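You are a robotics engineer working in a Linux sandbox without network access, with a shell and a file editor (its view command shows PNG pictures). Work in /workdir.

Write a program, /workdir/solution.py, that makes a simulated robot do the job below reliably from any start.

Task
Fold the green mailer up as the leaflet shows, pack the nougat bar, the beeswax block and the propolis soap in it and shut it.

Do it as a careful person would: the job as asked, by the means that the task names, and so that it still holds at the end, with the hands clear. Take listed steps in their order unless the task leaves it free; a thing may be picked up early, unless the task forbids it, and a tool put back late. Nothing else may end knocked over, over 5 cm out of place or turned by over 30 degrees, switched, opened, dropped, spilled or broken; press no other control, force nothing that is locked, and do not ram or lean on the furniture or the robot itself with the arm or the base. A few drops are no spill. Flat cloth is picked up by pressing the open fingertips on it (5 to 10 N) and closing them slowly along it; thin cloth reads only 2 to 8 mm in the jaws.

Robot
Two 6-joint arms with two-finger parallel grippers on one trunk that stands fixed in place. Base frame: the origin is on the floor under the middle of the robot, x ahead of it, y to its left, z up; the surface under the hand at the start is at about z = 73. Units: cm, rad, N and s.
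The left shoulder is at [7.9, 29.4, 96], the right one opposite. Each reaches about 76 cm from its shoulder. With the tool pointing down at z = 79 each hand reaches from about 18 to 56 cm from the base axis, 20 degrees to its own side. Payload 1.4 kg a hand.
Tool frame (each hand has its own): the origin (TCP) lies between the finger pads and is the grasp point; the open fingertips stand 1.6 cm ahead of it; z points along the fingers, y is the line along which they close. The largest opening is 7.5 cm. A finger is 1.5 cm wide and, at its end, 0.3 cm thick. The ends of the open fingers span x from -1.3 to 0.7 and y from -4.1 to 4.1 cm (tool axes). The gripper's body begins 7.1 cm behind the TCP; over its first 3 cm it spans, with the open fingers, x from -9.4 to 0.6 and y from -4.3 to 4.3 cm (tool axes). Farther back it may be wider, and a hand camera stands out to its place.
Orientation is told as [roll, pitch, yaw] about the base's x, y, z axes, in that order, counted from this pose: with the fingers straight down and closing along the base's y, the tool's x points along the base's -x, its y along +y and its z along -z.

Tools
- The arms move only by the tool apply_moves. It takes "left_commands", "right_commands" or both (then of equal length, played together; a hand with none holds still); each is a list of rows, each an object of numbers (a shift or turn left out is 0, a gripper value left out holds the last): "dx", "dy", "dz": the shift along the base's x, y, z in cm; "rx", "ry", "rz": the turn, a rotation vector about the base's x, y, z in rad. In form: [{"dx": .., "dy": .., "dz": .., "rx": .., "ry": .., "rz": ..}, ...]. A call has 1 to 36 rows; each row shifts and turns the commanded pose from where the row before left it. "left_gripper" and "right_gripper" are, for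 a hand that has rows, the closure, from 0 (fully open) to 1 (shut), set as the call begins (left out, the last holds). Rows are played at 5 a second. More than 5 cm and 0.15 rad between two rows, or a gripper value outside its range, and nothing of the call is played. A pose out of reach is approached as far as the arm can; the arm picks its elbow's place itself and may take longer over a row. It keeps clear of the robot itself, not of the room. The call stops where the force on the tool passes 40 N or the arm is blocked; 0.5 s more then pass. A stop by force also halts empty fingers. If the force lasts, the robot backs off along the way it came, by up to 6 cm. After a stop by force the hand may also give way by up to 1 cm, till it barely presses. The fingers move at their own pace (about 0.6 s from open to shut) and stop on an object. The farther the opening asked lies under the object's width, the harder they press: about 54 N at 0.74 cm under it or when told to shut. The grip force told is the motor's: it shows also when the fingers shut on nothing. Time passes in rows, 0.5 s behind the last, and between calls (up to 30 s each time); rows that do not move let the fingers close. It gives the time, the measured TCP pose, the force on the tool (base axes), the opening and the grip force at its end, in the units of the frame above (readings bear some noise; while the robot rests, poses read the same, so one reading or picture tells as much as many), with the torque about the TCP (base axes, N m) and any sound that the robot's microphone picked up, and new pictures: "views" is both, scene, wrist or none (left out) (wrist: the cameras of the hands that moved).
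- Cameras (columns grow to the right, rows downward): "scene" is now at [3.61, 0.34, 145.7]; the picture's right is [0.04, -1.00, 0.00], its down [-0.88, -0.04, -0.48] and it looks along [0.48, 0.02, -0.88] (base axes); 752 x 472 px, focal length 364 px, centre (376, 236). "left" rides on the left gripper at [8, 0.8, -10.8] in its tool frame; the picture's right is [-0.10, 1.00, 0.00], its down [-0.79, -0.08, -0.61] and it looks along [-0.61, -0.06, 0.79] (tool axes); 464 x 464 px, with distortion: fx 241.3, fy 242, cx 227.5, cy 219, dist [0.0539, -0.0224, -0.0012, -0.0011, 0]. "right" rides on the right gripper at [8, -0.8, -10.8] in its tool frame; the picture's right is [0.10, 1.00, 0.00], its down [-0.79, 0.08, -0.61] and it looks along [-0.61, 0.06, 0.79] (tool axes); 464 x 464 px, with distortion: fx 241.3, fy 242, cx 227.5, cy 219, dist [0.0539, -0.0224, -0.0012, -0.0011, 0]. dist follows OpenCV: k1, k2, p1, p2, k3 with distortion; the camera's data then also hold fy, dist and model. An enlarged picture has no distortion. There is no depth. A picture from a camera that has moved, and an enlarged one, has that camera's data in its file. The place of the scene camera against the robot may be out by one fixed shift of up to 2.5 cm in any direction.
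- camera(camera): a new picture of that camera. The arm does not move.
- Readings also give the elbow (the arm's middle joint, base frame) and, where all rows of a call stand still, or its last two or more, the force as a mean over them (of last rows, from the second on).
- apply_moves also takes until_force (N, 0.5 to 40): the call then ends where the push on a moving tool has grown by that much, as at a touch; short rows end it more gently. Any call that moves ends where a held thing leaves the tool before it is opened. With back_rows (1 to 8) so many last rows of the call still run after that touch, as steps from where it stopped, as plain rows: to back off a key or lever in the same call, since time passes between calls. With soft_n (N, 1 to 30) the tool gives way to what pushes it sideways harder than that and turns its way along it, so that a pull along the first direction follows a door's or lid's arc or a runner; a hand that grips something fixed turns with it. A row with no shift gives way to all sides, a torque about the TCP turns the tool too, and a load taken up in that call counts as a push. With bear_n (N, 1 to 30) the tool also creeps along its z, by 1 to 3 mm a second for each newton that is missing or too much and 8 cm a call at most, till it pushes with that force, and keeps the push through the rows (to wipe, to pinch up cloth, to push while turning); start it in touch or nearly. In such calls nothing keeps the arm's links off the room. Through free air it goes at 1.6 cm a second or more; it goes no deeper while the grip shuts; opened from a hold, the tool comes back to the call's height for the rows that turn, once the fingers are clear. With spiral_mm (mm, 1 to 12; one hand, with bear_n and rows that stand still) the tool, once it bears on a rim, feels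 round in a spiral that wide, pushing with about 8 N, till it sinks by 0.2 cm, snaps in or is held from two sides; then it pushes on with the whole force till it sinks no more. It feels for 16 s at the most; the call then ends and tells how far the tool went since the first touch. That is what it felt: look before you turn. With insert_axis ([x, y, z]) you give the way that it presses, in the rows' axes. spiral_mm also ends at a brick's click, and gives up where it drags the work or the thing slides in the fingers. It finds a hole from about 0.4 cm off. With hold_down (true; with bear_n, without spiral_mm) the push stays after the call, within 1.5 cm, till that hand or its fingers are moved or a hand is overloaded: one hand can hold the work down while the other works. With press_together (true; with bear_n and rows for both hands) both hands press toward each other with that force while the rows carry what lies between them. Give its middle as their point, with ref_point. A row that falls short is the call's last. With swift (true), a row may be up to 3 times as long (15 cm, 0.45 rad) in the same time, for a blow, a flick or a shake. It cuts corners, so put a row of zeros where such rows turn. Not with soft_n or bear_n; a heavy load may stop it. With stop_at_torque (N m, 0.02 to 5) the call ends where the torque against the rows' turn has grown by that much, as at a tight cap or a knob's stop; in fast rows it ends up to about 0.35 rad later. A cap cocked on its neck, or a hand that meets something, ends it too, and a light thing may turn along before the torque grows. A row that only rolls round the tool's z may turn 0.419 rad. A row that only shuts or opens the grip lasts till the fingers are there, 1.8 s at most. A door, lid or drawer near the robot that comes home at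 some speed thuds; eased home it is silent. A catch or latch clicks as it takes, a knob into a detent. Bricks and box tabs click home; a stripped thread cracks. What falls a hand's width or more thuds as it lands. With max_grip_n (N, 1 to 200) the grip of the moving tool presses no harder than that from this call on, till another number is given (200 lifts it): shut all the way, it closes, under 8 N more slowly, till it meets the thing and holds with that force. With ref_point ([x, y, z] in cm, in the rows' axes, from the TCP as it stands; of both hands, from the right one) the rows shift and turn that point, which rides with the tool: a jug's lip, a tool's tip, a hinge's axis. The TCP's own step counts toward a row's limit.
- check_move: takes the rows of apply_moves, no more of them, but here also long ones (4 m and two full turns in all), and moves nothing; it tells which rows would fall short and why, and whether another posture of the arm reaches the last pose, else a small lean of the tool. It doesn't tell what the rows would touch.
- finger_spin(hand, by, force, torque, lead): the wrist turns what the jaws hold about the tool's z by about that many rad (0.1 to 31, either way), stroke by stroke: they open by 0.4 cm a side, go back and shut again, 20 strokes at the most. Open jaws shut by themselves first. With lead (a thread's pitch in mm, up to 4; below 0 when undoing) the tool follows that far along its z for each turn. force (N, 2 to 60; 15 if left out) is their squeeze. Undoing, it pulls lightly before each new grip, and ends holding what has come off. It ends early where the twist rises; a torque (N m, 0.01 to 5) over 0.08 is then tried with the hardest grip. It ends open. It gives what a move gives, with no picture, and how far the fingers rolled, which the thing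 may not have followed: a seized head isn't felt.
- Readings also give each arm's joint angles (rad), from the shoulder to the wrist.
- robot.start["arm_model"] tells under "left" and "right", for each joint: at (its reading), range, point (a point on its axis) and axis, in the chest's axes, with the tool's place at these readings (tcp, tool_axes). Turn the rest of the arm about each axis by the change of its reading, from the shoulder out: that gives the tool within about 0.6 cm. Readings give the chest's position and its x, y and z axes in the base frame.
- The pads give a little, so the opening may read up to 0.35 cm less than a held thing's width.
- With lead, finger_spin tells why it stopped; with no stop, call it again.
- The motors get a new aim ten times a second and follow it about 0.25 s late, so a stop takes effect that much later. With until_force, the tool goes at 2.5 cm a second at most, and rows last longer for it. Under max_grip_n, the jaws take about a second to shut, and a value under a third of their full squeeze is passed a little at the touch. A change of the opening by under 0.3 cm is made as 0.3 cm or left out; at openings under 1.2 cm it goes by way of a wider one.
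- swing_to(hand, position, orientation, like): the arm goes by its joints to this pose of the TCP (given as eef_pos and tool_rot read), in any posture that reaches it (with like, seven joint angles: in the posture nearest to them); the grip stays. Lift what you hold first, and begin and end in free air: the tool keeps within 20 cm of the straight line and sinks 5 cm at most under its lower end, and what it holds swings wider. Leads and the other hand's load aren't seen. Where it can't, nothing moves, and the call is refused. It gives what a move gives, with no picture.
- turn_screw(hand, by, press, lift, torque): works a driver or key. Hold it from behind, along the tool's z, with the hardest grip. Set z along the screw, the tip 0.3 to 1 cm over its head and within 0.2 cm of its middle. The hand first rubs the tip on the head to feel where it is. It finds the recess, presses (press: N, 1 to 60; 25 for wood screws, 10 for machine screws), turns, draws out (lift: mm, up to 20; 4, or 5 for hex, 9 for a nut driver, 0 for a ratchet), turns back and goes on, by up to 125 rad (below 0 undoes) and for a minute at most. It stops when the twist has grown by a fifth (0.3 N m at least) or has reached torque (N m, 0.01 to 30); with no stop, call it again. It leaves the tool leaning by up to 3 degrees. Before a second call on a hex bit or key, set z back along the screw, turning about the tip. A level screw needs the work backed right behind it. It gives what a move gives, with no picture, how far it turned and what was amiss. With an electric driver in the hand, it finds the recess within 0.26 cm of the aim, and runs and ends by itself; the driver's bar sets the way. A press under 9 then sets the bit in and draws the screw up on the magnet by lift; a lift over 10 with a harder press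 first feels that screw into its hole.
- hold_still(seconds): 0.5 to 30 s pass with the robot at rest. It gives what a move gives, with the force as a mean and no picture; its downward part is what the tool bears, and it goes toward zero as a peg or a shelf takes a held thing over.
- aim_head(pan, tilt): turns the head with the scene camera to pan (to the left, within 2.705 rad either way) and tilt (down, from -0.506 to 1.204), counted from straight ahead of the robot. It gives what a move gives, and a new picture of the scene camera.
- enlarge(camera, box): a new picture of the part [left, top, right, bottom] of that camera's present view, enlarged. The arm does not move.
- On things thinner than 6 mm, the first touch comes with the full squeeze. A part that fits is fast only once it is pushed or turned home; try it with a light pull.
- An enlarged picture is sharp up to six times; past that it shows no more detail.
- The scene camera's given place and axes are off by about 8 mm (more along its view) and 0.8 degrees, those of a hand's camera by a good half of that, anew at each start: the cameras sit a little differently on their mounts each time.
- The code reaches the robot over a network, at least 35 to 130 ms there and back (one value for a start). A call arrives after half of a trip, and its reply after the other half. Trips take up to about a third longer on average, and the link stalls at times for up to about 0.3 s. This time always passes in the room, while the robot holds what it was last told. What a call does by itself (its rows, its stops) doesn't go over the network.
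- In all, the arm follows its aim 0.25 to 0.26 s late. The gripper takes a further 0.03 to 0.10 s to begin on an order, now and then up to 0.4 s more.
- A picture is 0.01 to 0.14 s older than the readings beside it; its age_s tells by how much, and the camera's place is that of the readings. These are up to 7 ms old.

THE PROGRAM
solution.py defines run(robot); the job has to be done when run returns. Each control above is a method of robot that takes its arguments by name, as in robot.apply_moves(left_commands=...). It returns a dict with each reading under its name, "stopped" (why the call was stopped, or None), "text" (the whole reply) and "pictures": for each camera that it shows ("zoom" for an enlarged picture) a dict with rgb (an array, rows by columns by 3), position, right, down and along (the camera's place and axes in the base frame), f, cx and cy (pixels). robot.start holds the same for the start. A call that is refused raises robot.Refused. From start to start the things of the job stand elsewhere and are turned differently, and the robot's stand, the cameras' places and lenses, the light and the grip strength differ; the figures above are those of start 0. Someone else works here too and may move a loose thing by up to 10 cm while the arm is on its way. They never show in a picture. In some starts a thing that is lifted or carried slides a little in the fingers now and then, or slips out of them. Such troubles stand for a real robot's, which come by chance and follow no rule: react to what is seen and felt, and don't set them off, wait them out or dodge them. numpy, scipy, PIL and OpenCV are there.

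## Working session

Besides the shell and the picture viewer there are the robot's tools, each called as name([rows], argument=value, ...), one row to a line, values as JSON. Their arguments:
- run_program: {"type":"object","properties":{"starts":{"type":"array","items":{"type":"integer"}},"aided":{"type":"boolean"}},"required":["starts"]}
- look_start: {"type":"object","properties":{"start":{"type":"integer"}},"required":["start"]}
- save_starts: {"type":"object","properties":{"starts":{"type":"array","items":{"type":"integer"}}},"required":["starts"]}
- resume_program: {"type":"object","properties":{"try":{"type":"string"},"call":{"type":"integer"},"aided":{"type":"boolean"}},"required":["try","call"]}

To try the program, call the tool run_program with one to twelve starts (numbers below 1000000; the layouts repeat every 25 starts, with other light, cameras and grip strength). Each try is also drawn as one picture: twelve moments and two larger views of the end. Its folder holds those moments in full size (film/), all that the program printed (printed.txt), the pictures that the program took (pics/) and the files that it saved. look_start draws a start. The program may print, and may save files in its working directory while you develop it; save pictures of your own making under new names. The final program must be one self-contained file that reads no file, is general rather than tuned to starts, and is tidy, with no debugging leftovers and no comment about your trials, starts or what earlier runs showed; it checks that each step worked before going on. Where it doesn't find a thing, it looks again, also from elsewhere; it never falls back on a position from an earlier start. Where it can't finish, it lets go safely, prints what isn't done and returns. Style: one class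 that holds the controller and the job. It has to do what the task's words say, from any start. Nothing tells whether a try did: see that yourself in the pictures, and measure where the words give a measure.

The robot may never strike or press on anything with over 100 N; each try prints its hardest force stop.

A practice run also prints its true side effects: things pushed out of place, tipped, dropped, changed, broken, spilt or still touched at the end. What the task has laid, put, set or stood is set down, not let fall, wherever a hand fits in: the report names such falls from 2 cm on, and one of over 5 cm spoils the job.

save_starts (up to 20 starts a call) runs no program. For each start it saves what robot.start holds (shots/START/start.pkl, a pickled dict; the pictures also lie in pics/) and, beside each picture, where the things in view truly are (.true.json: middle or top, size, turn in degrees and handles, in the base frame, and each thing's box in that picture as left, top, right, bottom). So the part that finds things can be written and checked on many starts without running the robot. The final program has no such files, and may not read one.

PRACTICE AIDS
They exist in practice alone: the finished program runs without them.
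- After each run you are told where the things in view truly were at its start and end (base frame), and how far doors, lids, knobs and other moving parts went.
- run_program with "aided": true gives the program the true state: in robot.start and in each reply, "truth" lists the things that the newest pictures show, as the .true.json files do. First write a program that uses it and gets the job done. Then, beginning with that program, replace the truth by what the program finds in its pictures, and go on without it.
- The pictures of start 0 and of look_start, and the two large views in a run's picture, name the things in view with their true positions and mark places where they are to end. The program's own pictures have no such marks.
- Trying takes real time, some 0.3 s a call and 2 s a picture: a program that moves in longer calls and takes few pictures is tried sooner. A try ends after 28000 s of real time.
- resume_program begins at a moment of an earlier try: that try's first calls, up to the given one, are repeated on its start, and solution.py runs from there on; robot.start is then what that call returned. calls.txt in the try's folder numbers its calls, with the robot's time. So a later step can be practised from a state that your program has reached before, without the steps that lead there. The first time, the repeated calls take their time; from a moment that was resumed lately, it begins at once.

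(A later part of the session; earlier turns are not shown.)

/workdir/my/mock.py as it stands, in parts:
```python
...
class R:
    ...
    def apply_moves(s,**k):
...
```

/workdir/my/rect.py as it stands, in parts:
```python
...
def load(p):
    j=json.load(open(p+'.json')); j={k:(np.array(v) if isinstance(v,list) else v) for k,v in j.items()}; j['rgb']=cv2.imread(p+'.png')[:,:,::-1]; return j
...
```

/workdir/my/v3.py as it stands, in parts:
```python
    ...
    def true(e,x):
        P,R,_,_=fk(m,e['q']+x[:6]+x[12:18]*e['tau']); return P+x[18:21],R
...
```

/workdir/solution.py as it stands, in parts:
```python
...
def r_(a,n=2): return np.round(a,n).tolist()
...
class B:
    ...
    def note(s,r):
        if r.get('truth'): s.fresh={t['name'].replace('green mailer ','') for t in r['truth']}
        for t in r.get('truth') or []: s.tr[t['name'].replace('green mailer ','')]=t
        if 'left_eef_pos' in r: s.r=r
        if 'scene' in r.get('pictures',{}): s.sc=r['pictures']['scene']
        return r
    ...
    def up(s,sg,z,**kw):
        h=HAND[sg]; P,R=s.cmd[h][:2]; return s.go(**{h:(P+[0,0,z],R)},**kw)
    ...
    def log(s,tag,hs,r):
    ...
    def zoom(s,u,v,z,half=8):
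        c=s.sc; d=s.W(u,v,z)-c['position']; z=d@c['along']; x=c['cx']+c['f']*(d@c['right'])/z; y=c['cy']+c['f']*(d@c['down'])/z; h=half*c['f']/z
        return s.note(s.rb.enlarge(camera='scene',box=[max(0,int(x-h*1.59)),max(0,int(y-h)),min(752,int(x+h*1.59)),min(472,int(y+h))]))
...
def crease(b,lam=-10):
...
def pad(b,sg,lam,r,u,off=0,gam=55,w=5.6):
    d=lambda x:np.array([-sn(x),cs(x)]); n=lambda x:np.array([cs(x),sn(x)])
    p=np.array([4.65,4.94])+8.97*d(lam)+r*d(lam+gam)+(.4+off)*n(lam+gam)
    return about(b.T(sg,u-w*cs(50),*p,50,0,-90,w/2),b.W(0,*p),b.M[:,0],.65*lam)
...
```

```bash
cd /workdir; mkdir -p src; cat > src/a_head.py <<'E'
"""Fold a one-piece mailer, pack three goods in it and shut it.

Lengths are in cm, forces in N and angles in degrees (joint angles and rotation
vectors in rad). Hand poses are given in a work frame that stands on the table
under the middle of the mailer's floor: u to the robot's right, v away from the
robot, z up. They are written for the right hand and mirrored for the left one.
"""
from collections import namedtuple

import cv2
import numpy as np
from scipy.ndimage import map_coordinates
from scipy.optimize import least_squares

RAD = np.pi / 180
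UP = np.array([0.0, 0.0, 1.0])
TABLE = 73.0

RIGHT, LEFT = 1, -1
SIDES = (RIGHT, LEFT)
HAND = {RIGHT: "right", LEFT: "left"}
JOINTS = [0, 1, 3, 4, 5, 6]
JOINT_STIFFNESS = np.array([25000, 35000, 35000, 1600, 1280, 1280.0])  # N cm / rad
FULL_OPENING = 7.5
FULL_GRIP = 200
FINGERTIP = 1.8

# The blank, laid flat: u along the front wall, v toward the lid.
CARD = 0.28
HALF_DEPTH = 4.65
WALL_HEIGHT = 4.94
LID_LENGTH = 8.97
WING_HINGE = 7.21

# Size, and colour as log(G/R), log(B/G) and log brightness over those of the wood.
GOODS = {
    "nougat bar": ((9.5, 2.7, 1.7), (0.26, 0.33, 0.40)),
    "beeswax block": ((5.6, 3.4, 1.7), (0.05, -0.64, 0.08)),
    "propolis soap": ((5.4, 3.6, 1.8), (-0.20, -0.21, 0.15)),
}
CARD_COLOUR = 0.69

Pose = namedtuple("Pose", "place axes wrench", defaults=[np.zeros(6)])
Frame = namedtuple("Frame", "origin axes")
Panel = namedtuple("Panel", "name parent hinge outward outline")
View = namedtuple("View", "place axes lens colour green")


def sin(angle):
    return np.sin(angle * RAD)


def cos(angle):
    return np.cos(angle * RAD)


def wrap(angle, period=360):
    return (angle + period / 2) % period - period / 2


def unit(vectors):
    return vectors / (np.linalg.norm(vectors, axis=-1, keepdims=True) + 1e-12)


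def rotation(vector):
    return cv2.Rodrigues(np.asarray(vector, float))[0]


def rotation_vector(matrix):
    return cv2.Rodrigues(np.ascontiguousarray(matrix))[0].ravel()


def table_frame(x, y, yaw):
    return Frame(np.array([x, y, TABLE]), rotation(UP * yaw * RAD))


def swung(pose, centre, axis, angle):
    """The pose turned about a line."""
    turn = rotation(axis * angle * RAD)
    return pose._replace(place=centre + turn @ (pose.place - centre), axes=turn @ pose.axes)


def blank_panels():
    """The panels of the blank, each after the one that it hangs on."""
    def whole(half):
        return half + [(-u, v) for u, v in half[::-1]]

    notch = [(0.3, -8.38), (0.8, -8.68), (1.1, -9.45)]
    panels = [
        ("floor", None, (0, 0), (0, 1), whole([(8.32, -4.65), (8.32, 4.65)])),
        ("front", "floor", (0, -4.65), (0, -1), whole(notch + [(8, -9.45), (8, -4.65)])),
        ("back", "floor", (0, 4.65), (0, 1), whole([(8, 4.65), (8, 9.45)])),
        ("lid", "back", (0, 9.45), (0, 1), whole([(7.21, 9.45), (7.21, 18.42)])),
        ("flap", "lid", (0, 18.42), (0, 1),
         whole([(6.8, 18.42), (6.8, 20.4), (6.55, 21.4), (6, 22.1), (5.3, 22.5), (4.5, 22.65)])),
    ]
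    ear = [(8, 4.9), (11.95, 4.9), (12.3, 5.25), (12.3, 7.7), (9.8, 9.2), (8, 9.3)]
    wing = [(7.21, 9.65), (7.8, 9.72), (8.4, 10.05), (9.2, 10.7), (10.2, 11.95),
            (11.16, 13.65), (11.16, 16.6), (7.21, 17.98)]
    for side, hand in HAND.items():
        for name, parent, hinge, outline in (
            ("front ear", "front", 8, [(u, -v) for u, v in ear[::-1]]),
            ("back ear", "back", 8, ear),
            ("outer", "floor", 8.32, [(8.32, -4.7), (13.12, -4.8), (13.12, 4.8), (8.32, 4.7)]),
            ("top", f"{hand} outer", 13.12, [(13.12, -4.4), (13.82, -4.4), (13.82, 4.4), (13.12, 4.4)]),
            ("inner", f"{hand} top", 13.82, [(13.82, -4.4), (18.45, -4.1), (18.45, 4.1), (13.82, 4.4)]),
            ("wing", "lid", 7.21, wing),
        ):
            outline = [(side * u, v) for u, v in outline[::side]]
            panels.append((f"{hand} {name}", parent, (side * hinge, 0), (side, 0), outline))
    return [Panel(name, parent, np.array([*hinge, 0.0]), np.array([*outward, 0.0]),
                  np.array([(u, v, 0.0) for u, v in outline]))
            for name, parent, hinge, outward, outline in panels]


class Failure(Exception):
    """A step did not work."""


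class MailerJob:
    def __init__(self, robot):
        self.robot = robot
        self.reading = robot.start
        self.arms = {side: robot.start["arm_model"][HAND[side]] for side in SIDES}
        self.chest = np.array(robot.start["chest position"], float)
        # Per arm: joint offsets, base shift, camera shift and camera turn.
        self.arm_error = {side: np.zeros(15) for side in SIDES}
        self.scene_error = np.zeros(6)
        self.sightings = []
        self.sent = {}
        self.aim = {}
        for side in SIDES:
            self.resync(side)
        self.frame = table_frame(39, 0, -90)
        self.panels = blank_panels()
        self.sample_blank()
        # The mailer as last seen: its place and the angle of every crease.
        self.box = dict.fromkeys(["x", "y", "yaw"] + [panel.name for panel in self.panels[1:]], 0.0)
        self.goods = {}
        self.todo = ["fold the mailer"] + [f"pack the {name}" for name in GOODS] + ["shut the mailer"]

E
cat > src/b_motion.py <<'E'
    # ------------------------------------------------------------------ arms

    def read(self, side, name):
        return self.reading[f"{HAND[side]}_{name}"]

    def joints(self, side):
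        return np.array(self.read(side, "joint angles"), float)[JOINTS]

    def forward(self, side, joints):
        """The tool's place and axes and the Jacobian at these joint angles."""
        arm = self.arms[side]
        turn, shift, points, axes = np.eye(3), self.chest, [], []
        for angle, j in zip(joints, JOINTS):
            points.append(turn @ arm["point"][j] + shift)
            axes.append(unit(turn @ arm["axis"][j]))
            step = rotation(axes[-1] * (angle - arm["at"][j]))
            turn, shift = step @ turn, step @ (shift - points[-1]) + points[-1]
        place = turn @ arm["tcp"] + shift
        tool = rotation(rotation_vector(turn @ np.array(arm["tool_axes"]).T + 0.0))
        return place, tool, np.hstack([np.cross(axes, place - points), axes]).T

    def inverse(self, side, pose, joints):
        """The joint readings at which the tool truly has this pose, and by how much they miss it."""
        offsets, shift = self.arm_error[side][:6], self.arm_error[side][6:9]
        weight = np.array([1, 1, 1, 15, 15, 15.0])
        joints = joints + offsets
        for _ in range(40):
            place, axes, jacobian = self.forward(side, joints)
            miss = np.r_[pose.place - shift - place, rotation_vector(pose.axes @ axes.T)] * weight
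            if np.abs(miss).max() < 0.01:
                break
            scaled = jacobian * weight[:, None]
            joints = joints + np.clip(np.linalg.solve(scaled.T @ scaled + np.eye(6), scaled.T @ miss), -0.3, 0.3)
        return joints - offsets, np.abs(miss).max()

    def posture(self, side, pose):
        """Joint angles for a pose, found from the middle of the ranges, and their room to the limits."""
        joints, miss = self.inverse(side, pose, np.array([0, 0.3, 1.3, 0.9, 1.57, 0]))
        limits = np.array(self.arms[side]["range"])[JOINTS]
        room = np.minimum(joints - limits[:, 0], limits[:, 1] - joints).min() / RAD
        return joints, room if miss < 0.05 else -90

    def read_pose(self, side):
        roll, pitch, yaw = self.read(side, "tool_rot")
        axes = rotation([0, 0, yaw]) @ rotation([0, pitch, 0]) @ rotation([roll, 0, 0])
        return Pose(np.array(self.read(side, "eef_pos"), float), axes @ np.diag([-1.0, 1, -1]))

    def true_pose(self, side):
        error, joints = self.arm_error[side], self.joints(side)
        place, axes, _ = self.forward(side, joints + error[:6])
        return Pose(place + error[6:9] + self.read_pose(side).place - self.forward(side, joints)[0], axes)

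    def resync(self, side):
        """After a stop the robot counts its rows from where the hand is."""
        self.sent[side] = self.read_pose(side)
        self.aim[side] = self.true_pose(side)

    def point(self, u, v, z, frame=None):
        origin, axes = frame or self.frame
        return origin + axes @ [u, v, z]

    def at(self, side, u, v, z, out=0, away=0, cam=-90, finger=0, push=(0, 0, 0), frame=None):
        """The pose with the fingertips at (u, v, z), pushing with a force.

        The hand leans `out` along u and `away` along v, and its camera points to the
        azimuth `cam`. With open jaws, `finger` is the offset of the finger that is meant.
        """
        frame = frame or self.frame
        along = -unit(np.array([side * np.tan(out * RAD), np.tan(away * RAD), 1]))
        across = np.array([side * cos(cam), sin(cam), 0])
        across = unit(across - along * (across @ along))
        axes = frame.axes @ np.array([across, np.cross(along, across), along]).T
        lever = axes @ [0.15, side * finger, FINGERTIP]
        force = frame.axes @ (np.array(push, float) * [side, 1, 1])
        return Pose(self.point(side * u, v, z, frame) - lever, axes, np.r_[force, np.cross(lever, force)])

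    def tip(self, side):
        """Where the fingertips are, as (u, v, z)."""
        place, axes, _ = self.true_pose(side)
        return self.frame.axes.T @ (place + axes @ [0.15, 0, FINGERTIP] - self.frame.origin) * [side, 1, 1]

    def plan(self, paths, step, rows):
        """Rows for the paths, and the poses that they end at. The soft joints are led by the push."""
        sent, joints = dict(self.sent), {side: self.joints(side) for side in paths}
        plans = {side: [] for side in paths}
        for k in range(max(map(len, paths.values()))):
            legs = {}
            for side, path in paths.items():
                pose = path[min(k, len(path) - 1)]
                joints[side] = self.inverse(side, pose, joints[side])[0]
                lead = pose.wrench @ self.forward(side, joints[side])[2] / JOINT_STIFFNESS
                place, axes, _ = self.forward(side, joints[side] + lead)
                legs[side] = np.r_[place - sent[side].place, rotation_vector(axes @ sent[side].axes.T)]
                sent[side] = Pose(place, axes)

            def needed(shift):
                return max(max(np.linalg.norm(leg[:3]) / shift, np.linalg.norm(leg[3:]) / 0.13)
                           for leg in legs.values())

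            count = max(rows, int(np.ceil(needed(step) - 0.02)))
            for side, leg in legs.items():
                plans[side] += [dict(zip(("dx", "dy", "dz", "rx", "ry", "rz"), map(float, leg / count)))] * count
        return plans, sent

    def move(self, paths, jaws=None, grip=None, step=3.0, rows=1, carrying=False):
        """Take the hands through their poses, together. `jaws` are openings, set at the outset."""
        paths = {side: path if isinstance(path, list) else [path] for side, path in paths.items()}
        options = {} if grip is None else {"max_grip_n": grip}
        if jaws is not None:
            for side, opening in (jaws if isinstance(jaws, dict) else dict.fromkeys(paths, jaws)).items():
                options[f"{HAND[side]}_gripper"] = float(np.clip(1 - opening / FULL_OPENING, 0, 1))
        plans, ends = self.plan(paths, step, rows)
        for first in range(0, len(next(iter(plans.values()))), 36):
            commands = {f"{HAND[side]}_commands": plan[first:first + 36] for side, plan in plans.items()}
            self.reading = self.robot.apply_moves(**commands, **options)
            stopped = self.reading["stopped"]
            if stopped or "short by" in self.reading["text"]:
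                for side in paths:
                    self.resync(side)
                if stopped and (carrying or "held thing" not in stopped):
                    raise Failure(f"a move was stopped ({stopped})")
                return self.finish_move(paths, step, carrying)
        for side, path in paths.items():
            self.sent[side], self.aim[side] = ends[side], path[-1]

    def finish_move(self, paths, step, carrying):
        """Go on with a move that was cut short, from the waypoint that is nearest."""
        rest = {}
        for side, path in paths.items():
            gaps = [self.gap(side, pose) for pose in path]
            rest[side] = path[min(int(np.argmin(gaps)) + 1, len(path) - 1):]
        plans, ends = self.plan(rest, step, 2)
        self.reading = self.robot.apply_moves(
            **{f"{HAND[side]}_commands": plan[:36] for side, plan in plans.items()})
        complete = not self.reading["stopped"] and "short by" not in self.reading["text"]
        for side, path in paths.items():
            if complete and len(plans[side]) <= 36:
                self.sent[side], self.aim[side] = ends[side], path[-1]
            else:
                self.resync(side)
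        if (carrying and self.reading["stopped"]) or max(self.gap(side, paths[side][-1]) for side in paths) > 3:
            raise Failure("a hand did not get where it should")

    def gap(self, side, pose):
        place, axes, _ = self.true_pose(side)
        return np.linalg.norm(place - pose.place) + 10 * np.linalg.norm(rotation_vector(axes @ pose.axes.T))

    def go(self, side, *waypoints, **options):
        """Move one hand through waypoints that are given as for `at`."""
        self.move({side: [self.at(side, *waypoint) for waypoint in waypoints]}, **options)

    def set_jaws(self, side, opening, grip=FULL_GRIP, rows=3):
        self.move({side: self.aim[side]}, jaws=opening, grip=grip, rows=rows)

    def swing_path(self, side, goal):
        """A straight way to the goal on which the hand turns as its joints allow."""
        start, end = self.joints(side), self.posture(side, goal)[0]
        path = []
        for share in (0.25, 0.5, 0.75):
            axes = self.forward(side, start + (end - start) * share + self.arm_error[side][:6])[1]
            path.append(Pose(self.aim[side].place + (goal.place - self.aim[side].place) * share, axes))
        return path + [goal]

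    def swing(self, goals, **options):
        self.move({side: self.swing_path(side, goal) for side, goal in goals.items()}, step=4, **options)

    def reachable(self, paths):
        """Whether the robot can follow the paths without meeting a limit or itself."""
        plans, _ = self.plan(paths, 1e3, 1)
        commands = {}
        for side, plan in plans.items():
            commands[f"{HAND[side]}_commands"] = merged = []
            for k, row in enumerate(plan):
                if k and row is plan[k - 1]:
                    merged[-1] = {key: merged[-1][key] + row[key] for key in row}
                else:
                    merged.append(row)
        return "short by" not in self.robot.check_move(**commands)["text"]

    def stand_aside(self):
        """Both hands far out, where the head camera sees the whole table."""
        frame = table_frame(31, 0, -90)
        self.swing({side: self.at(side, 41, 0, 17, 5, frame=frame) for side in SIDES}, jaws=0, grip=FULL_GRIP)

    def ready(self, *sides, **options):
        """The hands beside the mailer, out of the camera's way."""
        frame = table_frame(37, 0, -90)
        self.swing({side: self.at(side, 25, 0, 12, 20, -5, -70, frame=frame) for side in sides}, **options)

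E
cat > src/c_vision.py <<'E'
    # ---------------------------------------------------------------- cameras

    def view(self, picture, place, axes):
        """A picture with its colours taken relative to the wood's, and its camera's pose."""
        rgb = cv2.GaussianBlur(picture["rgb"].astype(np.float32), (0, 0), 0.7) + 6
        colour = np.dstack([np.log(rgb[..., 1] / rgb[..., 0]), np.log(rgb[..., 2] / rgb[..., 1]),
                            np.log(rgb.mean(2))])
        woody = (colour[..., 0] < -0.25) & (colour[..., 1] < -0.3)
        colour -= np.median(colour[woody], 0) if woody.mean() > 0.05 else np.float32([-0.4, -0.56, 4.6])
        lens = {key: value for key, value in picture.items() if key in ("f", "fy", "cx", "cy", "dist")}
        return View(place, axes, lens, colour, colour[..., 0] / CARD_COLOUR)

    @staticmethod
    def given_pose(picture):
        axes = np.array([picture["right"], picture["down"], picture["along"]], float).T
        return np.array(picture["position"], float), rotation(rotation_vector(axes))

    def scene_camera(self, given, error):
        return given[0] + error[:3], rotation(error[3:]) @ given[1]

    def hand_camera(self, side, given, error):
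        """The true pose of a hand's camera from the joint readings and its given place on the tool."""
        joints, mount, mount_axes = given
        place, axes, _ = self.forward(side, joints + error[:6])
        return place + error[6:9] + axes @ (mount + error[9:12]), axes @ rotation(error[12:]) @ mount_axes

    def scene_view(self, centre=None, radius=None):
        """The head camera's picture, or an enlargement of it round a point."""
        if centre is None:
            picture = self.robot.camera(camera="scene")["pictures"]["scene"]
        else:
            (column, row), depth = self.project(self.overview, centre)
            height, width = self.overview.green.shape
            half = min(radius * self.overview.lens["f"] / depth, height / 2) * np.array([width / height, 1])
            middle = np.clip([column, row], half, [width, height] - half)
            box = [int(edge) for edge in (*(middle - half), *(middle + half))]
            picture = self.robot.enlarge(camera="scene", box=box)["pictures"]["zoom"]
        self.scene_given = self.given_pose(picture)
        view = self.view(picture, *self.scene_camera(self.scene_given, self.scene_error))
        if centre is None:
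            self.overview = view
        return view

    def hand_view(self, side):
        """A hand camera's picture, and the readings that its pose follows from."""
        picture = self.robot.camera(camera=HAND[side])["pictures"][HAND[side]]
        tool, (place, axes) = self.read_pose(side), self.given_pose(picture)
        given = self.joints(side), tool.axes.T @ (place - tool.place), tool.axes.T @ axes
        return self.view(picture, *self.hand_camera(side, given, self.arm_error[side])), given

    @staticmethod
    def project(view, points):
        """Pixels and depths of points in the base frame."""
        lens, local = view.lens, (points - view.place) @ view.axes
        depth = np.maximum(local[..., 2], 1e-3)
        x, y = local[..., 0] / depth, local[..., 1] / depth
        if "dist" in lens:
            k1, k2, p1, p2 = lens["dist"][:4]
            r2 = np.minimum(x * x + y * y, 2.5)
            radial = 1 + k1 * r2 + k2 * r2 * r2
            x, y = (x * radial + 2 * p1 * x * y + p2 * (r2 + 2 * x * x),
                    y * radial + p1 * (r2 + 2 * y * y) + 2 * p2 * x * y)
        return np.stack([x * lens["f"] + lens["cx"], y * lens.get("fy", lens["f"]) + lens["cy"]], -1), depth

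    @staticmethod
    def pixel_values(image, pixels):
        return map_coordinates(image, [pixels[..., 1] - 0.5, pixels[..., 0] - 0.5], order=1, cval=0.5)

    def from_above(self, view, image, corner, shape, cell, height=0.0):
        """The image laid onto a level plane: rows run along x and columns along y from the corner."""
        x, y = np.indices(shape) * cell + np.reshape(corner, (2, 1, 1))
        pixels = self.project(view, np.dstack([x, y, np.full(shape, TABLE + height)]))[0] - 0.5
        return cv2.remap(image.astype(np.float32), np.clip(pixels, -9, 9999).astype(np.float32), None,
                         cv2.INTER_LINEAR)

    @staticmethod
    def shadow(view, polygons, corner, shape, cell, height=0.0):
        """What the polygons hide of such a plane."""
        mask = np.zeros(shape, np.uint8)
        for polygon in polygons:
            rays = polygon - view.place
            spots = view.place[:2] + rays[:, :2] * ((TABLE + height - view.place[2]) / rays[:, 2:])
            cv2.fillPoly(mask, [np.int32((spots - corner)[:, ::-1] / cell * 16)], 1, cv2.LINE_8, 4)
        return mask.astype(np.float32)

    @staticmethod
    def card_or_wood(view):
        """+1 where the picture shows card, -1 where it shows the table, 0 elsewhere."""
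        return (view.green > 0.68).astype(np.float32) - (view.green < 0.22)

    # ---------------------------------------------------- model of the mailer

    def sample_blank(self):
        """A map of which panel lies where on the blank, and points along all panel edges."""
        self.panel_map = np.full((500, 500), -1, np.int16)
        for index, panel in enumerate(self.panels):
            cv2.fillPoly(self.panel_map, [np.int32(np.round(panel.outline[:, 1::-1] * 10 + 250))], index)
        points, normals, owners = [], [], []
        for index, panel in enumerate(self.panels):
            for start, end in zip(panel.outline, np.roll(panel.outline, -1, 0)):
                count = int(np.linalg.norm(end - start) / 0.45)
                points += [start + (end - start) * (k + 0.5) / count for k in range(count)]
                normals += [np.cross(unit(end - start), UP)] * count
                owners += [index] * count
        self.edge_points, self.edge_normals, self.edge_owners = map(np.array, (points, normals, owners))
        beyond = self.panel_under(self.edge_points + 0.15 * self.edge_normals)
        parents = [panel.parent for panel in self.panels]
        names = [panel.name for panel in self.panels]
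        self.edge_is_cut = np.array([
            other < 0 or (parents[other] != names[own] and parents[own] != names[other])
            for own, other in zip(self.edge_owners, beyond)])

    def panel_under(self, flat):
        cells = np.clip(np.round(flat[..., :2] * 10 + 250), 0, 499).astype(int)
        return self.panel_map[cells[..., 0], cells[..., 1]]

    def placements(self, box):
        """For each panel the turn and shift that take it from the flat blank to the base frame."""
        placed = {}
        for panel in self.panels:
            if panel.parent is None:
                placed[panel.name] = rotation(UP * box["yaw"] * RAD), np.array([box["x"], box["y"], TABLE + CARD / 2])
                continue
            turn, shift = placed[panel.parent]
            angle = box[panel.name] * RAD
            folded = turn @ rotation([panel.outward[1] * angle, -panel.outward[0] * angle, 0])
            placed[panel.name] = folded, shift + (turn - folded) @ panel.hinge
        return np.array([turn for turn, _ in placed.values()]), np.array([shift for _, shift in placed.values()])

    def outlines(self, box):
        return [panel.outline @ turn.T + shift for panel, turn, shift in zip(self.panels, *self.placements(box))]

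    def edges(self, box, eye, chosen=slice(None)):
        """The edge points on the faces turned to the eye, with their outward and lengthwise directions."""
        turns, shifts = (placed[self.edge_owners[chosen]] for placed in self.placements(box))
        points = np.einsum("nij,nj->ni", turns, self.edge_points[chosen]) + shifts
        normals = np.einsum("nij,nj->ni", turns, self.edge_normals[chosen])
        faces = turns[:, :, 2]
        facing = np.clip((unit(eye - points) * faces).sum(1, keepdims=True) * 20, -1, 1)
        return points + faces * facing * CARD / 2, normals, np.cross(faces, normals)

    def card_on_rays(self, box, eye, points):
        """For each panel and point: how far behind the point the ray from the eye meets the panel."""
        turns, shifts = self.placements(box)
        starts = np.einsum("pji,pj->pi", turns, eye - shifts)[:, None]
        rays = (points - eye) @ turns
        share = -starts[..., 2] / np.where(np.abs(rays[..., 2]) < 1e-6, 1e-6, rays[..., 2])
        hit = self.panel_under(starts + rays * share[..., None]) == np.arange(len(turns))[:, None]
        return np.where(hit, (share - 1) * np.linalg.norm(points - eye, axis=1), np.inf)

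    def visible_edges(self, view, box):
        """The edge points at which green should end in the picture: indices, pixels and normals there."""
        points, normals, lengthwise = self.edges(box, view.place)
        rays = unit(points - view.place)
        outward = unit(np.cross(lengthwise, rays))
        outward *= np.sign((outward * normals).sum(1, keepdims=True))
        behind = self.card_on_rays(box, view.place, points + 0.25 * outward)
        alone = np.isinf(behind).all(0)
        bared = self.edge_is_cut & ((normals * rays).sum(1) < -0.45) & (behind.min(0) > -0.6)
        pixels, depth = self.project(view, points)
        inside = ((pixels > 4) & (pixels < np.array(view.green.shape[::-1]) - 4)).all(1)
        chosen = np.flatnonzero((alone | bared) & inside & (rays @ view.axes[:, 2] > 0.55))
        along = unit(self.project(view, points + 0.1 * lengthwise)[0] - pixels)
        across = along[:, ::-1] * [1, -1]
        across *= np.sign(((self.project(view, points + 0.1 * outward)[0] - pixels) * across).sum(1, keepdims=True))
        return chosen, pixels[chosen], across[chosen]

    def match_edges(self, view, box, reach, beyond):
        """Where green truly ends near each visible edge point, searched `reach` pixels each way."""
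        chosen, pixels, across = self.visible_edges(view, box)
        offsets = np.arange(-reach - 2.5, reach + 2.6, 0.5)
        green = self.pixel_values(view.green, pixels[:, None] + offsets[:, None] * across[:, None])
        drop = green[:, 3:-7] - green[:, 7:-3]
        score = np.where((green[:, :-10] > 0.7) & (green[:, 10:] < beyond),
                         drop * (1 - 0.4 * np.abs(offsets[5:-5]) / reach), 0)
        found = score.max(1) > 0.15
        spots = pixels + offsets[5:-5][score.argmax(1)][:, None] * across
        return chosen[found], spots[found], across[found]

    def agreement(self, view, box):
        """The length of the model's edges that the picture bears out."""
        _, pixels, across = self.visible_edges(view, box)
        step = across * max(1.5, 0.14 * view.lens["f"] / np.linalg.norm(view.place - [box["x"], box["y"], TABLE]))
        inside, outside = self.pixel_values(view.green, pixels - step), self.pixel_values(view.green, pixels + step)
        return 0.45 * (np.clip((inside - 0.55) / 0.3, 0, 1) * np.clip((0.6 - outside) / 0.4, 0, 1)).sum()

    def search_mailer(self, view, box, yaws, corner, shape, cell):
        """The place at which the mailer's outline best covers what is green, and the share covered."""
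        seen = self.from_above(view, self.card_or_wood(view), corner, shape, cell)
        size = int(76 / cell)
        seen = np.pad(seen, size // 2)
        origin = np.array([box["x"], box["y"]]) - size // 2 * cell
        best = (-np.inf,)
        for yaw in yaws:
            mask = self.shadow(view, self.outlines({**box, "yaw": yaw}), origin, (size, size), cell)
            rim = cv2.dilate(mask, np.ones((int(3 / cell) | 1,) * 2)) - mask
            _, score, _, (column, row) = cv2.minMaxLoc(cv2.matchTemplate(seen, mask - 0.5 * rim, cv2.TM_CCORR))
            if score > best[0]:
                best = score, corner[0] + row * cell, corner[1] + column * cell, yaw, mask.sum() + 0.5 * rim.sum()
        score, x, y, yaw, full = best
        return {**box, "x": x, "y": y, "yaw": wrap(yaw)}, score / full

    def refine(self, view, box, keys, reaches):
        """Fit the named values of the box to the edges in the picture."""
        scale = np.linalg.norm(view.place - [box["x"], box["y"], TABLE]) / view.lens["f"]
        spread = np.array([2.0 if key in ("x", "y") else 8.0 for key in keys])
        for reach in reaches:
            chosen, spots, across = self.match_edges(view, box, max(2, round(reach / scale)), 0.5)

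            def misses(change):
                changed = {**box, **{key: box[key] + by for key, by in zip(keys, change)}}
                pixels = self.project(view, self.edges(changed, view.place, chosen)[0])[0]
                return ((pixels - spots) * across).sum(1) * scale

            start = misses(np.zeros(len(keys)))
            slopes = np.array([(misses(step) - start) / step.sum() for step in np.diag(spread / 100)]).T
            change = np.zeros(len(keys))
            for _ in range(5):
                weight = 1 / (1 + ((start + slopes @ change) / (reach / 3)) ** 2) / 0.15 ** 2
                change = -np.linalg.solve(slopes.T * weight @ slopes + np.diag(spread ** -2.0), slopes.T * weight @ start)
            box = {**box, **{key: box[key] + by for key, by in zip(keys, change)}}
        return box

    def find_blank(self):
        """Search the whole table for the mailer, as it is folded now."""
        view = self.scene_view()
        start = {**self.box, "x": 40.0, "y": 0.0}
        box, share = self.search_mailer(view, start, range(-180, 180, 5), (15, -35), (110, 140), 0.5)
        if share < 0.5:
            raise Failure("the mailer is not to be seen")
        self.box = self.refine(view, box, ["x", "y", "yaw"], (1.5, 1.0, 0.6))

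    # ------------------------------------------------------------ calibration

    def locate_camera(self, view, reaches):
        """The camera's pose against the flat blank and the information on it, or None."""
        def moved(change):
            return view._replace(place=view.place + change[:3], axes=rotation(change[3:]) @ view.axes)

        change = np.zeros(6)
        for reach in reaches:
            chosen, spots, across = self.match_edges(moved(change), self.box, reach, 0.3)
            if len(chosen) < 45:
                return None
            points = self.edges(self.box, view.place, chosen)[0]

            def misses(change):
                pixels = self.project(moved(change), points)[0]
                return np.r_[((pixels - spots) * across).sum(1), change / [3, 3, 3, 0.1, 0.1, 0.1]]

            fit = least_squares(misses, change, loss="soft_l1", f_scale=reach / 6, x_scale=[1, 1, 1, .03, .03, .03])
            change = fit.x
        if np.median(np.abs(fit.fun)) > 0.7:
            return None
        return moved(change), fit.jac.T @ fit.jac / 2.0 ** 2

    def roughly_aligned(self, view):
        """The view turned so that the blank's outline falls on the one in the picture."""
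        seen = cv2.GaussianBlur(self.card_or_wood(view), (0, 0), 3)
        card, wood = np.maximum(seen, 0), np.maximum(-seen, 0)
        shifts = np.mgrid[-60:61:4, -60:61:4].reshape(2, -1).T
        best = (-1,)
        for roll in (-4, -2, 0, 2, 4):
            rolled = view._replace(axes=view.axes @ rotation(UP * roll * RAD))
            _, pixels, across = self.visible_edges(rolled, self.box)

            def values(image, offset):
                spots = pixels + offset * across + shifts[:, None]
                return map_coordinates(image, [spots[..., 1], spots[..., 0]], order=0)

            score = (values(card, -5) * values(wood, 5)).sum(1)
            if score.max() > best[0]:
                best = score.max(), rolled, shifts[score.argmax()] * 0.85 / view.lens["f"]
        _, rolled, (right, down) = best
        return rolled._replace(axes=rolled.axes @ rotation([down, -right, 0]))

    def sighting(self, camera, given, view, reaches):
        """One camera's pose in the frame of the flat blank, with the weights of its six parts."""
        located = self.locate_camera(view, reaches)
        if located is None:
            return []
        view, information = located
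        origin, axes = table_frame(self.box["x"], self.box["y"], self.box["yaw"])
        play = [0.01] * 3 + [0.0002] * 3 if camera == "scene" else [0.06] * 3 + [0.003] * 3
        weights = np.linalg.cholesky(np.linalg.inv(np.linalg.inv(information) + np.diag(play) ** 2)).T
        return [(camera, given, axes.T @ (view.place - origin), axes.T @ view.axes, weights)]

    def solve_errors(self):
        """Fit the arms' and cameras' errors and the blank's places to all sightings."""
        arm_spread = [0.06] * 6 + [0.8] * 3 + [0.35] * 3 + [0.008] * 3
        spread = np.array(2 * arm_spread + [1.2] * 3 + [0.012] * 3)
        first_places = np.ravel([place for place, _ in self.sightings])

        def misses(values):
            errors = {RIGHT: values[:15], LEFT: values[15:30]}
            parts = []
            for place, (_, sightings) in zip(values[36:].reshape(-1, 3), self.sightings):
                origin, axes = table_frame(*place)
                for camera, given, seen_place, seen_axes, weights in sightings:
                    if camera == "scene":
                        pose = self.scene_camera(given, values[30:36])
                    else:
                        pose = self.hand_camera(camera, given, errors[camera])
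                    parts.append(weights @ np.r_[pose[0] - origin - axes @ seen_place,
                                                 rotation_vector(pose[1] @ (axes @ seen_axes).T)])
            return np.r_[np.concatenate(parts), values[:36] / spread]

        start = np.r_[self.arm_error[RIGHT], self.arm_error[LEFT], self.scene_error, first_places]
        scale = np.r_[spread, np.ones(len(first_places))]
        values = least_squares(misses, start, x_scale=scale, loss="soft_l1", f_scale=2, max_nfev=15).x
        self.arm_error = {RIGHT: values[:15], LEFT: values[15:30]}
        self.scene_error = values[30:36]
        self.box.update(zip(("x", "y", "yaw"), values[-3:]))
        return misses(values)[:-36].reshape(-1, 6)

E
cat > src/x_collect.py <<'E'

def run(robot):
    import pickle
    j=MailerJob(robot); log=[]
    class Rec:
        def __getattr__(s,n):
            def f(**k):
                r=getattr(robot,n)(**k)
                if r.get('pictures'): log.append((n,k,dict(j.reading,pictures=None,truth=None),r))
                if 'short by' in r['text']: print([ (k,v) for k,v in r.items() if 'short' in str(v) and k!='text'])
                return r
            return f
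    j.robot=Rec()
    j.stand_aside(); j.reading=j.robot.aim_head(pan=0,tilt=1.07); j.find_blank(); b=j.box; print(b['x'],b['y'],b['yaw'])
    c=table_frame(b['x'],b['y'],b['yaw']); m=j.point(0,5,0,c); j.scene_view(m,24)
    j.frame=table_frame(np.clip(m[0],37,43),np.clip(m[1],-6,6),-90)
    for p in [(13,-4,13,10,-10,-90),(13,-2,5,55,0,-90),(12,0,7,40,0,0),(11,-2,9,15,0,0),(12,0,11,10,0,-130),(13,2,6,0,-25,-90),(12,-2,5,12,0,-90),(12,0,5,30,0,-90),(12,2,7,22,-25,0),(13,0,12,35,-10,-45),(14,0,9,62,0,-90),(14,2,9,0,-40,-90)]:
        try: j.swing({s:j.at(s,*p) for s in SIDES})
        except Failure as e: print(p,e)
        for s in SIDES: j.hand_view(s)
    pickle.dump(dict(start=dict(robot.start,pictures=None),log=log),open('rec.pkl','wb'))
E
cat src/a_head.py src/b_motion.py src/c_vision.py src/x_collect.py > solution.py; python - <<'E'
import pickle,json,glob,time,numpy as np
from solution import *
class R:
    def __init__(s,st): s.start=st
    def camera(s,camera): return s.start
for k in range(25):
    st=pickle.load(open(f'shots/{k}/start.pkl','rb')); j=MailerJob(R(st)); t=time.time()
    d=json.load(open(glob.glob(f'shots/{k}/pics/*scene.true.json')[0])); d=d if isinstance(d,list) else d['things']; m=[x for x in d if x['name']=='green mailer'][0]
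    try: j.find_blank(); print(k,np.round([j.box['x']-m['centre'][0],j.box['y']-m['centre'][1],wrap(j.box['yaw']-m['yaw'])],1),end='; ')
    except Failure as e: print(k,e,end='; ')
print(time.time()-t,len(j.edge_points),j.edge_is_cut.sum(),j.true_pose(1).axes.round(3),j.read_pose(1).axes.round(3),np.array(j.arms[1]['at']))
E
```

```text
0 [ 1.  -0.2 -0.2]; 1 [ 0.8 -0.4 -0.6]; 2 [2.7 0.3 0.2]; 3 [ 0.9 -0.1  0.4]; 4 [-1.  -0.6 -1.3]; 5 [ 1.5  0.8 -0.4]; 6 [-0.8 -1.2 -0. ]; 7 [-0.3  0.1 -0.9]; 8 [ 0.3 -0.8  0.2]; 9 [1.6 1.2 0.6]; 10 [-0.3  1.1 -0.3]; 11 [ 0.9 -0.9 -0.8]; 12 [-0.2 -1.6 -1.2]; 13 [ 1.   2.5 -1. ]; 14 [ 0.3 -1.4 -0.5]; 15 [-0.3  0.3 -0.5]; 16 [ 2.1 -0.5  0.5]; 17 [ 0.  -0.6 -0.3]; 18 [ 2.4 -0.6  0.1]; 19 [ 2.   0.9 -0.3]; 20 [ 1.6 -1.1 -0.8]; 21 [ 0.8  0.8 -0.5]; 22 [0.2 1.6 1.5]; 23 [ 1.1  0.3 -0.5]; 24 [ 1.5  0.4 -0.1]; 0.20949339866638184 998 357 [[-1.    -0.     0.001]
 [-0.     1.     0.006]
 [-0.001  0.006 -1.   ]] [[-1.    -0.     0.002]
 [ 0.     1.     0.007]
 [-0.002  0.007 -1.   ]] [0.55467 0.30421 0.      1.61967 1.21231 1.56521 0.55449]
```

```bash
cd /workdir; python - <<'E'
import re
s=open('src/a_head.py').read()
s=s.replace('''def table_frame(''','''def squared_up(axes):
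    left, _, right = np.linalg.svd(np.array(axes, float).T)
    return left @ right


def table_frame(''')
s=s.replace('''        self.chest =''','''        self.tool_axes = {side: squared_up(self.arms[side]["tool_axes"]) for side in SIDES}
        self.chest =''')
open('src/a_head.py','w').write(s)
s=open('src/b_motion.py').read()
s=s.replace('''        tool = rotation(rotation_vector(turn @ np.array(arm["tool_axes"]).T + 0.0))
        return place, tool, ''','''        return place, turn @ self.tool_axes[side], ''')
open('src/b_motion.py','w').write(s)
s=open('src/c_vision.py').read()
s=s.replace('''        axes = np.array([picture["right"], picture["down"], picture["along"]], float).T
        return np.array(picture["position"], float), rotation(rotation_vector(axes))''','''        axes = squared_up([picture["right"], picture["down"], picture["along"]])
        return np.array(picture["position"], float), axes''')
open('src/c_vision.py','w').write(s)
E
cat src/a_head.py src/b_motion.py src/c_vision.py src/x_collect.py > solution.py; python - <<'E'
import pickle,numpy as np
from solution import *
class R:
    def __init__(s,st): s.start=st
j=MailerJob(R(pickle.load(open('shots/0/start.pkl','rb'))))
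print([round(j.posture(s,j.at(s,41,0,17,5,frame=table_frame(31,0,-90)))[1]) for s in SIDES],[round(j.posture(s,j.at(s,25,0,12,20,-5,-70,frame=table_frame(37,0,-90)))[1]) for s in SIDES])
for x,y in ((37,0),(43,0),(37,6),(43,6)):
    j.frame=table_frame(x,y,-90)
    print([min(round(j.posture(s,j.at(s,*p))[1]) for s in SIDES) for p in [(13,-4,13,10,-10,-90),(13,-2,5,55,0,-90),(12,0,7,40,0,0),(11,-2,9,15,0,0),(12,0,11,10,0,-130),(13,2,6,0,-25,-90),(12,-2,5,12,0,-90),(12,0,5,30,0,-90),(12,2,7,22,-25,0),(13,0,12,35,-10,-45),(14,0,9,62,0,-90),(14,2,9,0,-40,-90)]])
E
```

```text
[24, 23] [42, 42]
[49, 33, 50, 49, 40, 53, 53, 59, 39, 56, 26, 39]
[45, 33, 47, 43, 33, 68, 45, 51, 52, 55, 26, 51]
[48, 34, 37, 48, 40, 46, 52, 56, 33, 54, 27, 31]
[43, 33, 35, 41, 31, 61, 43, 47, 44, 49, 27, 44]
```

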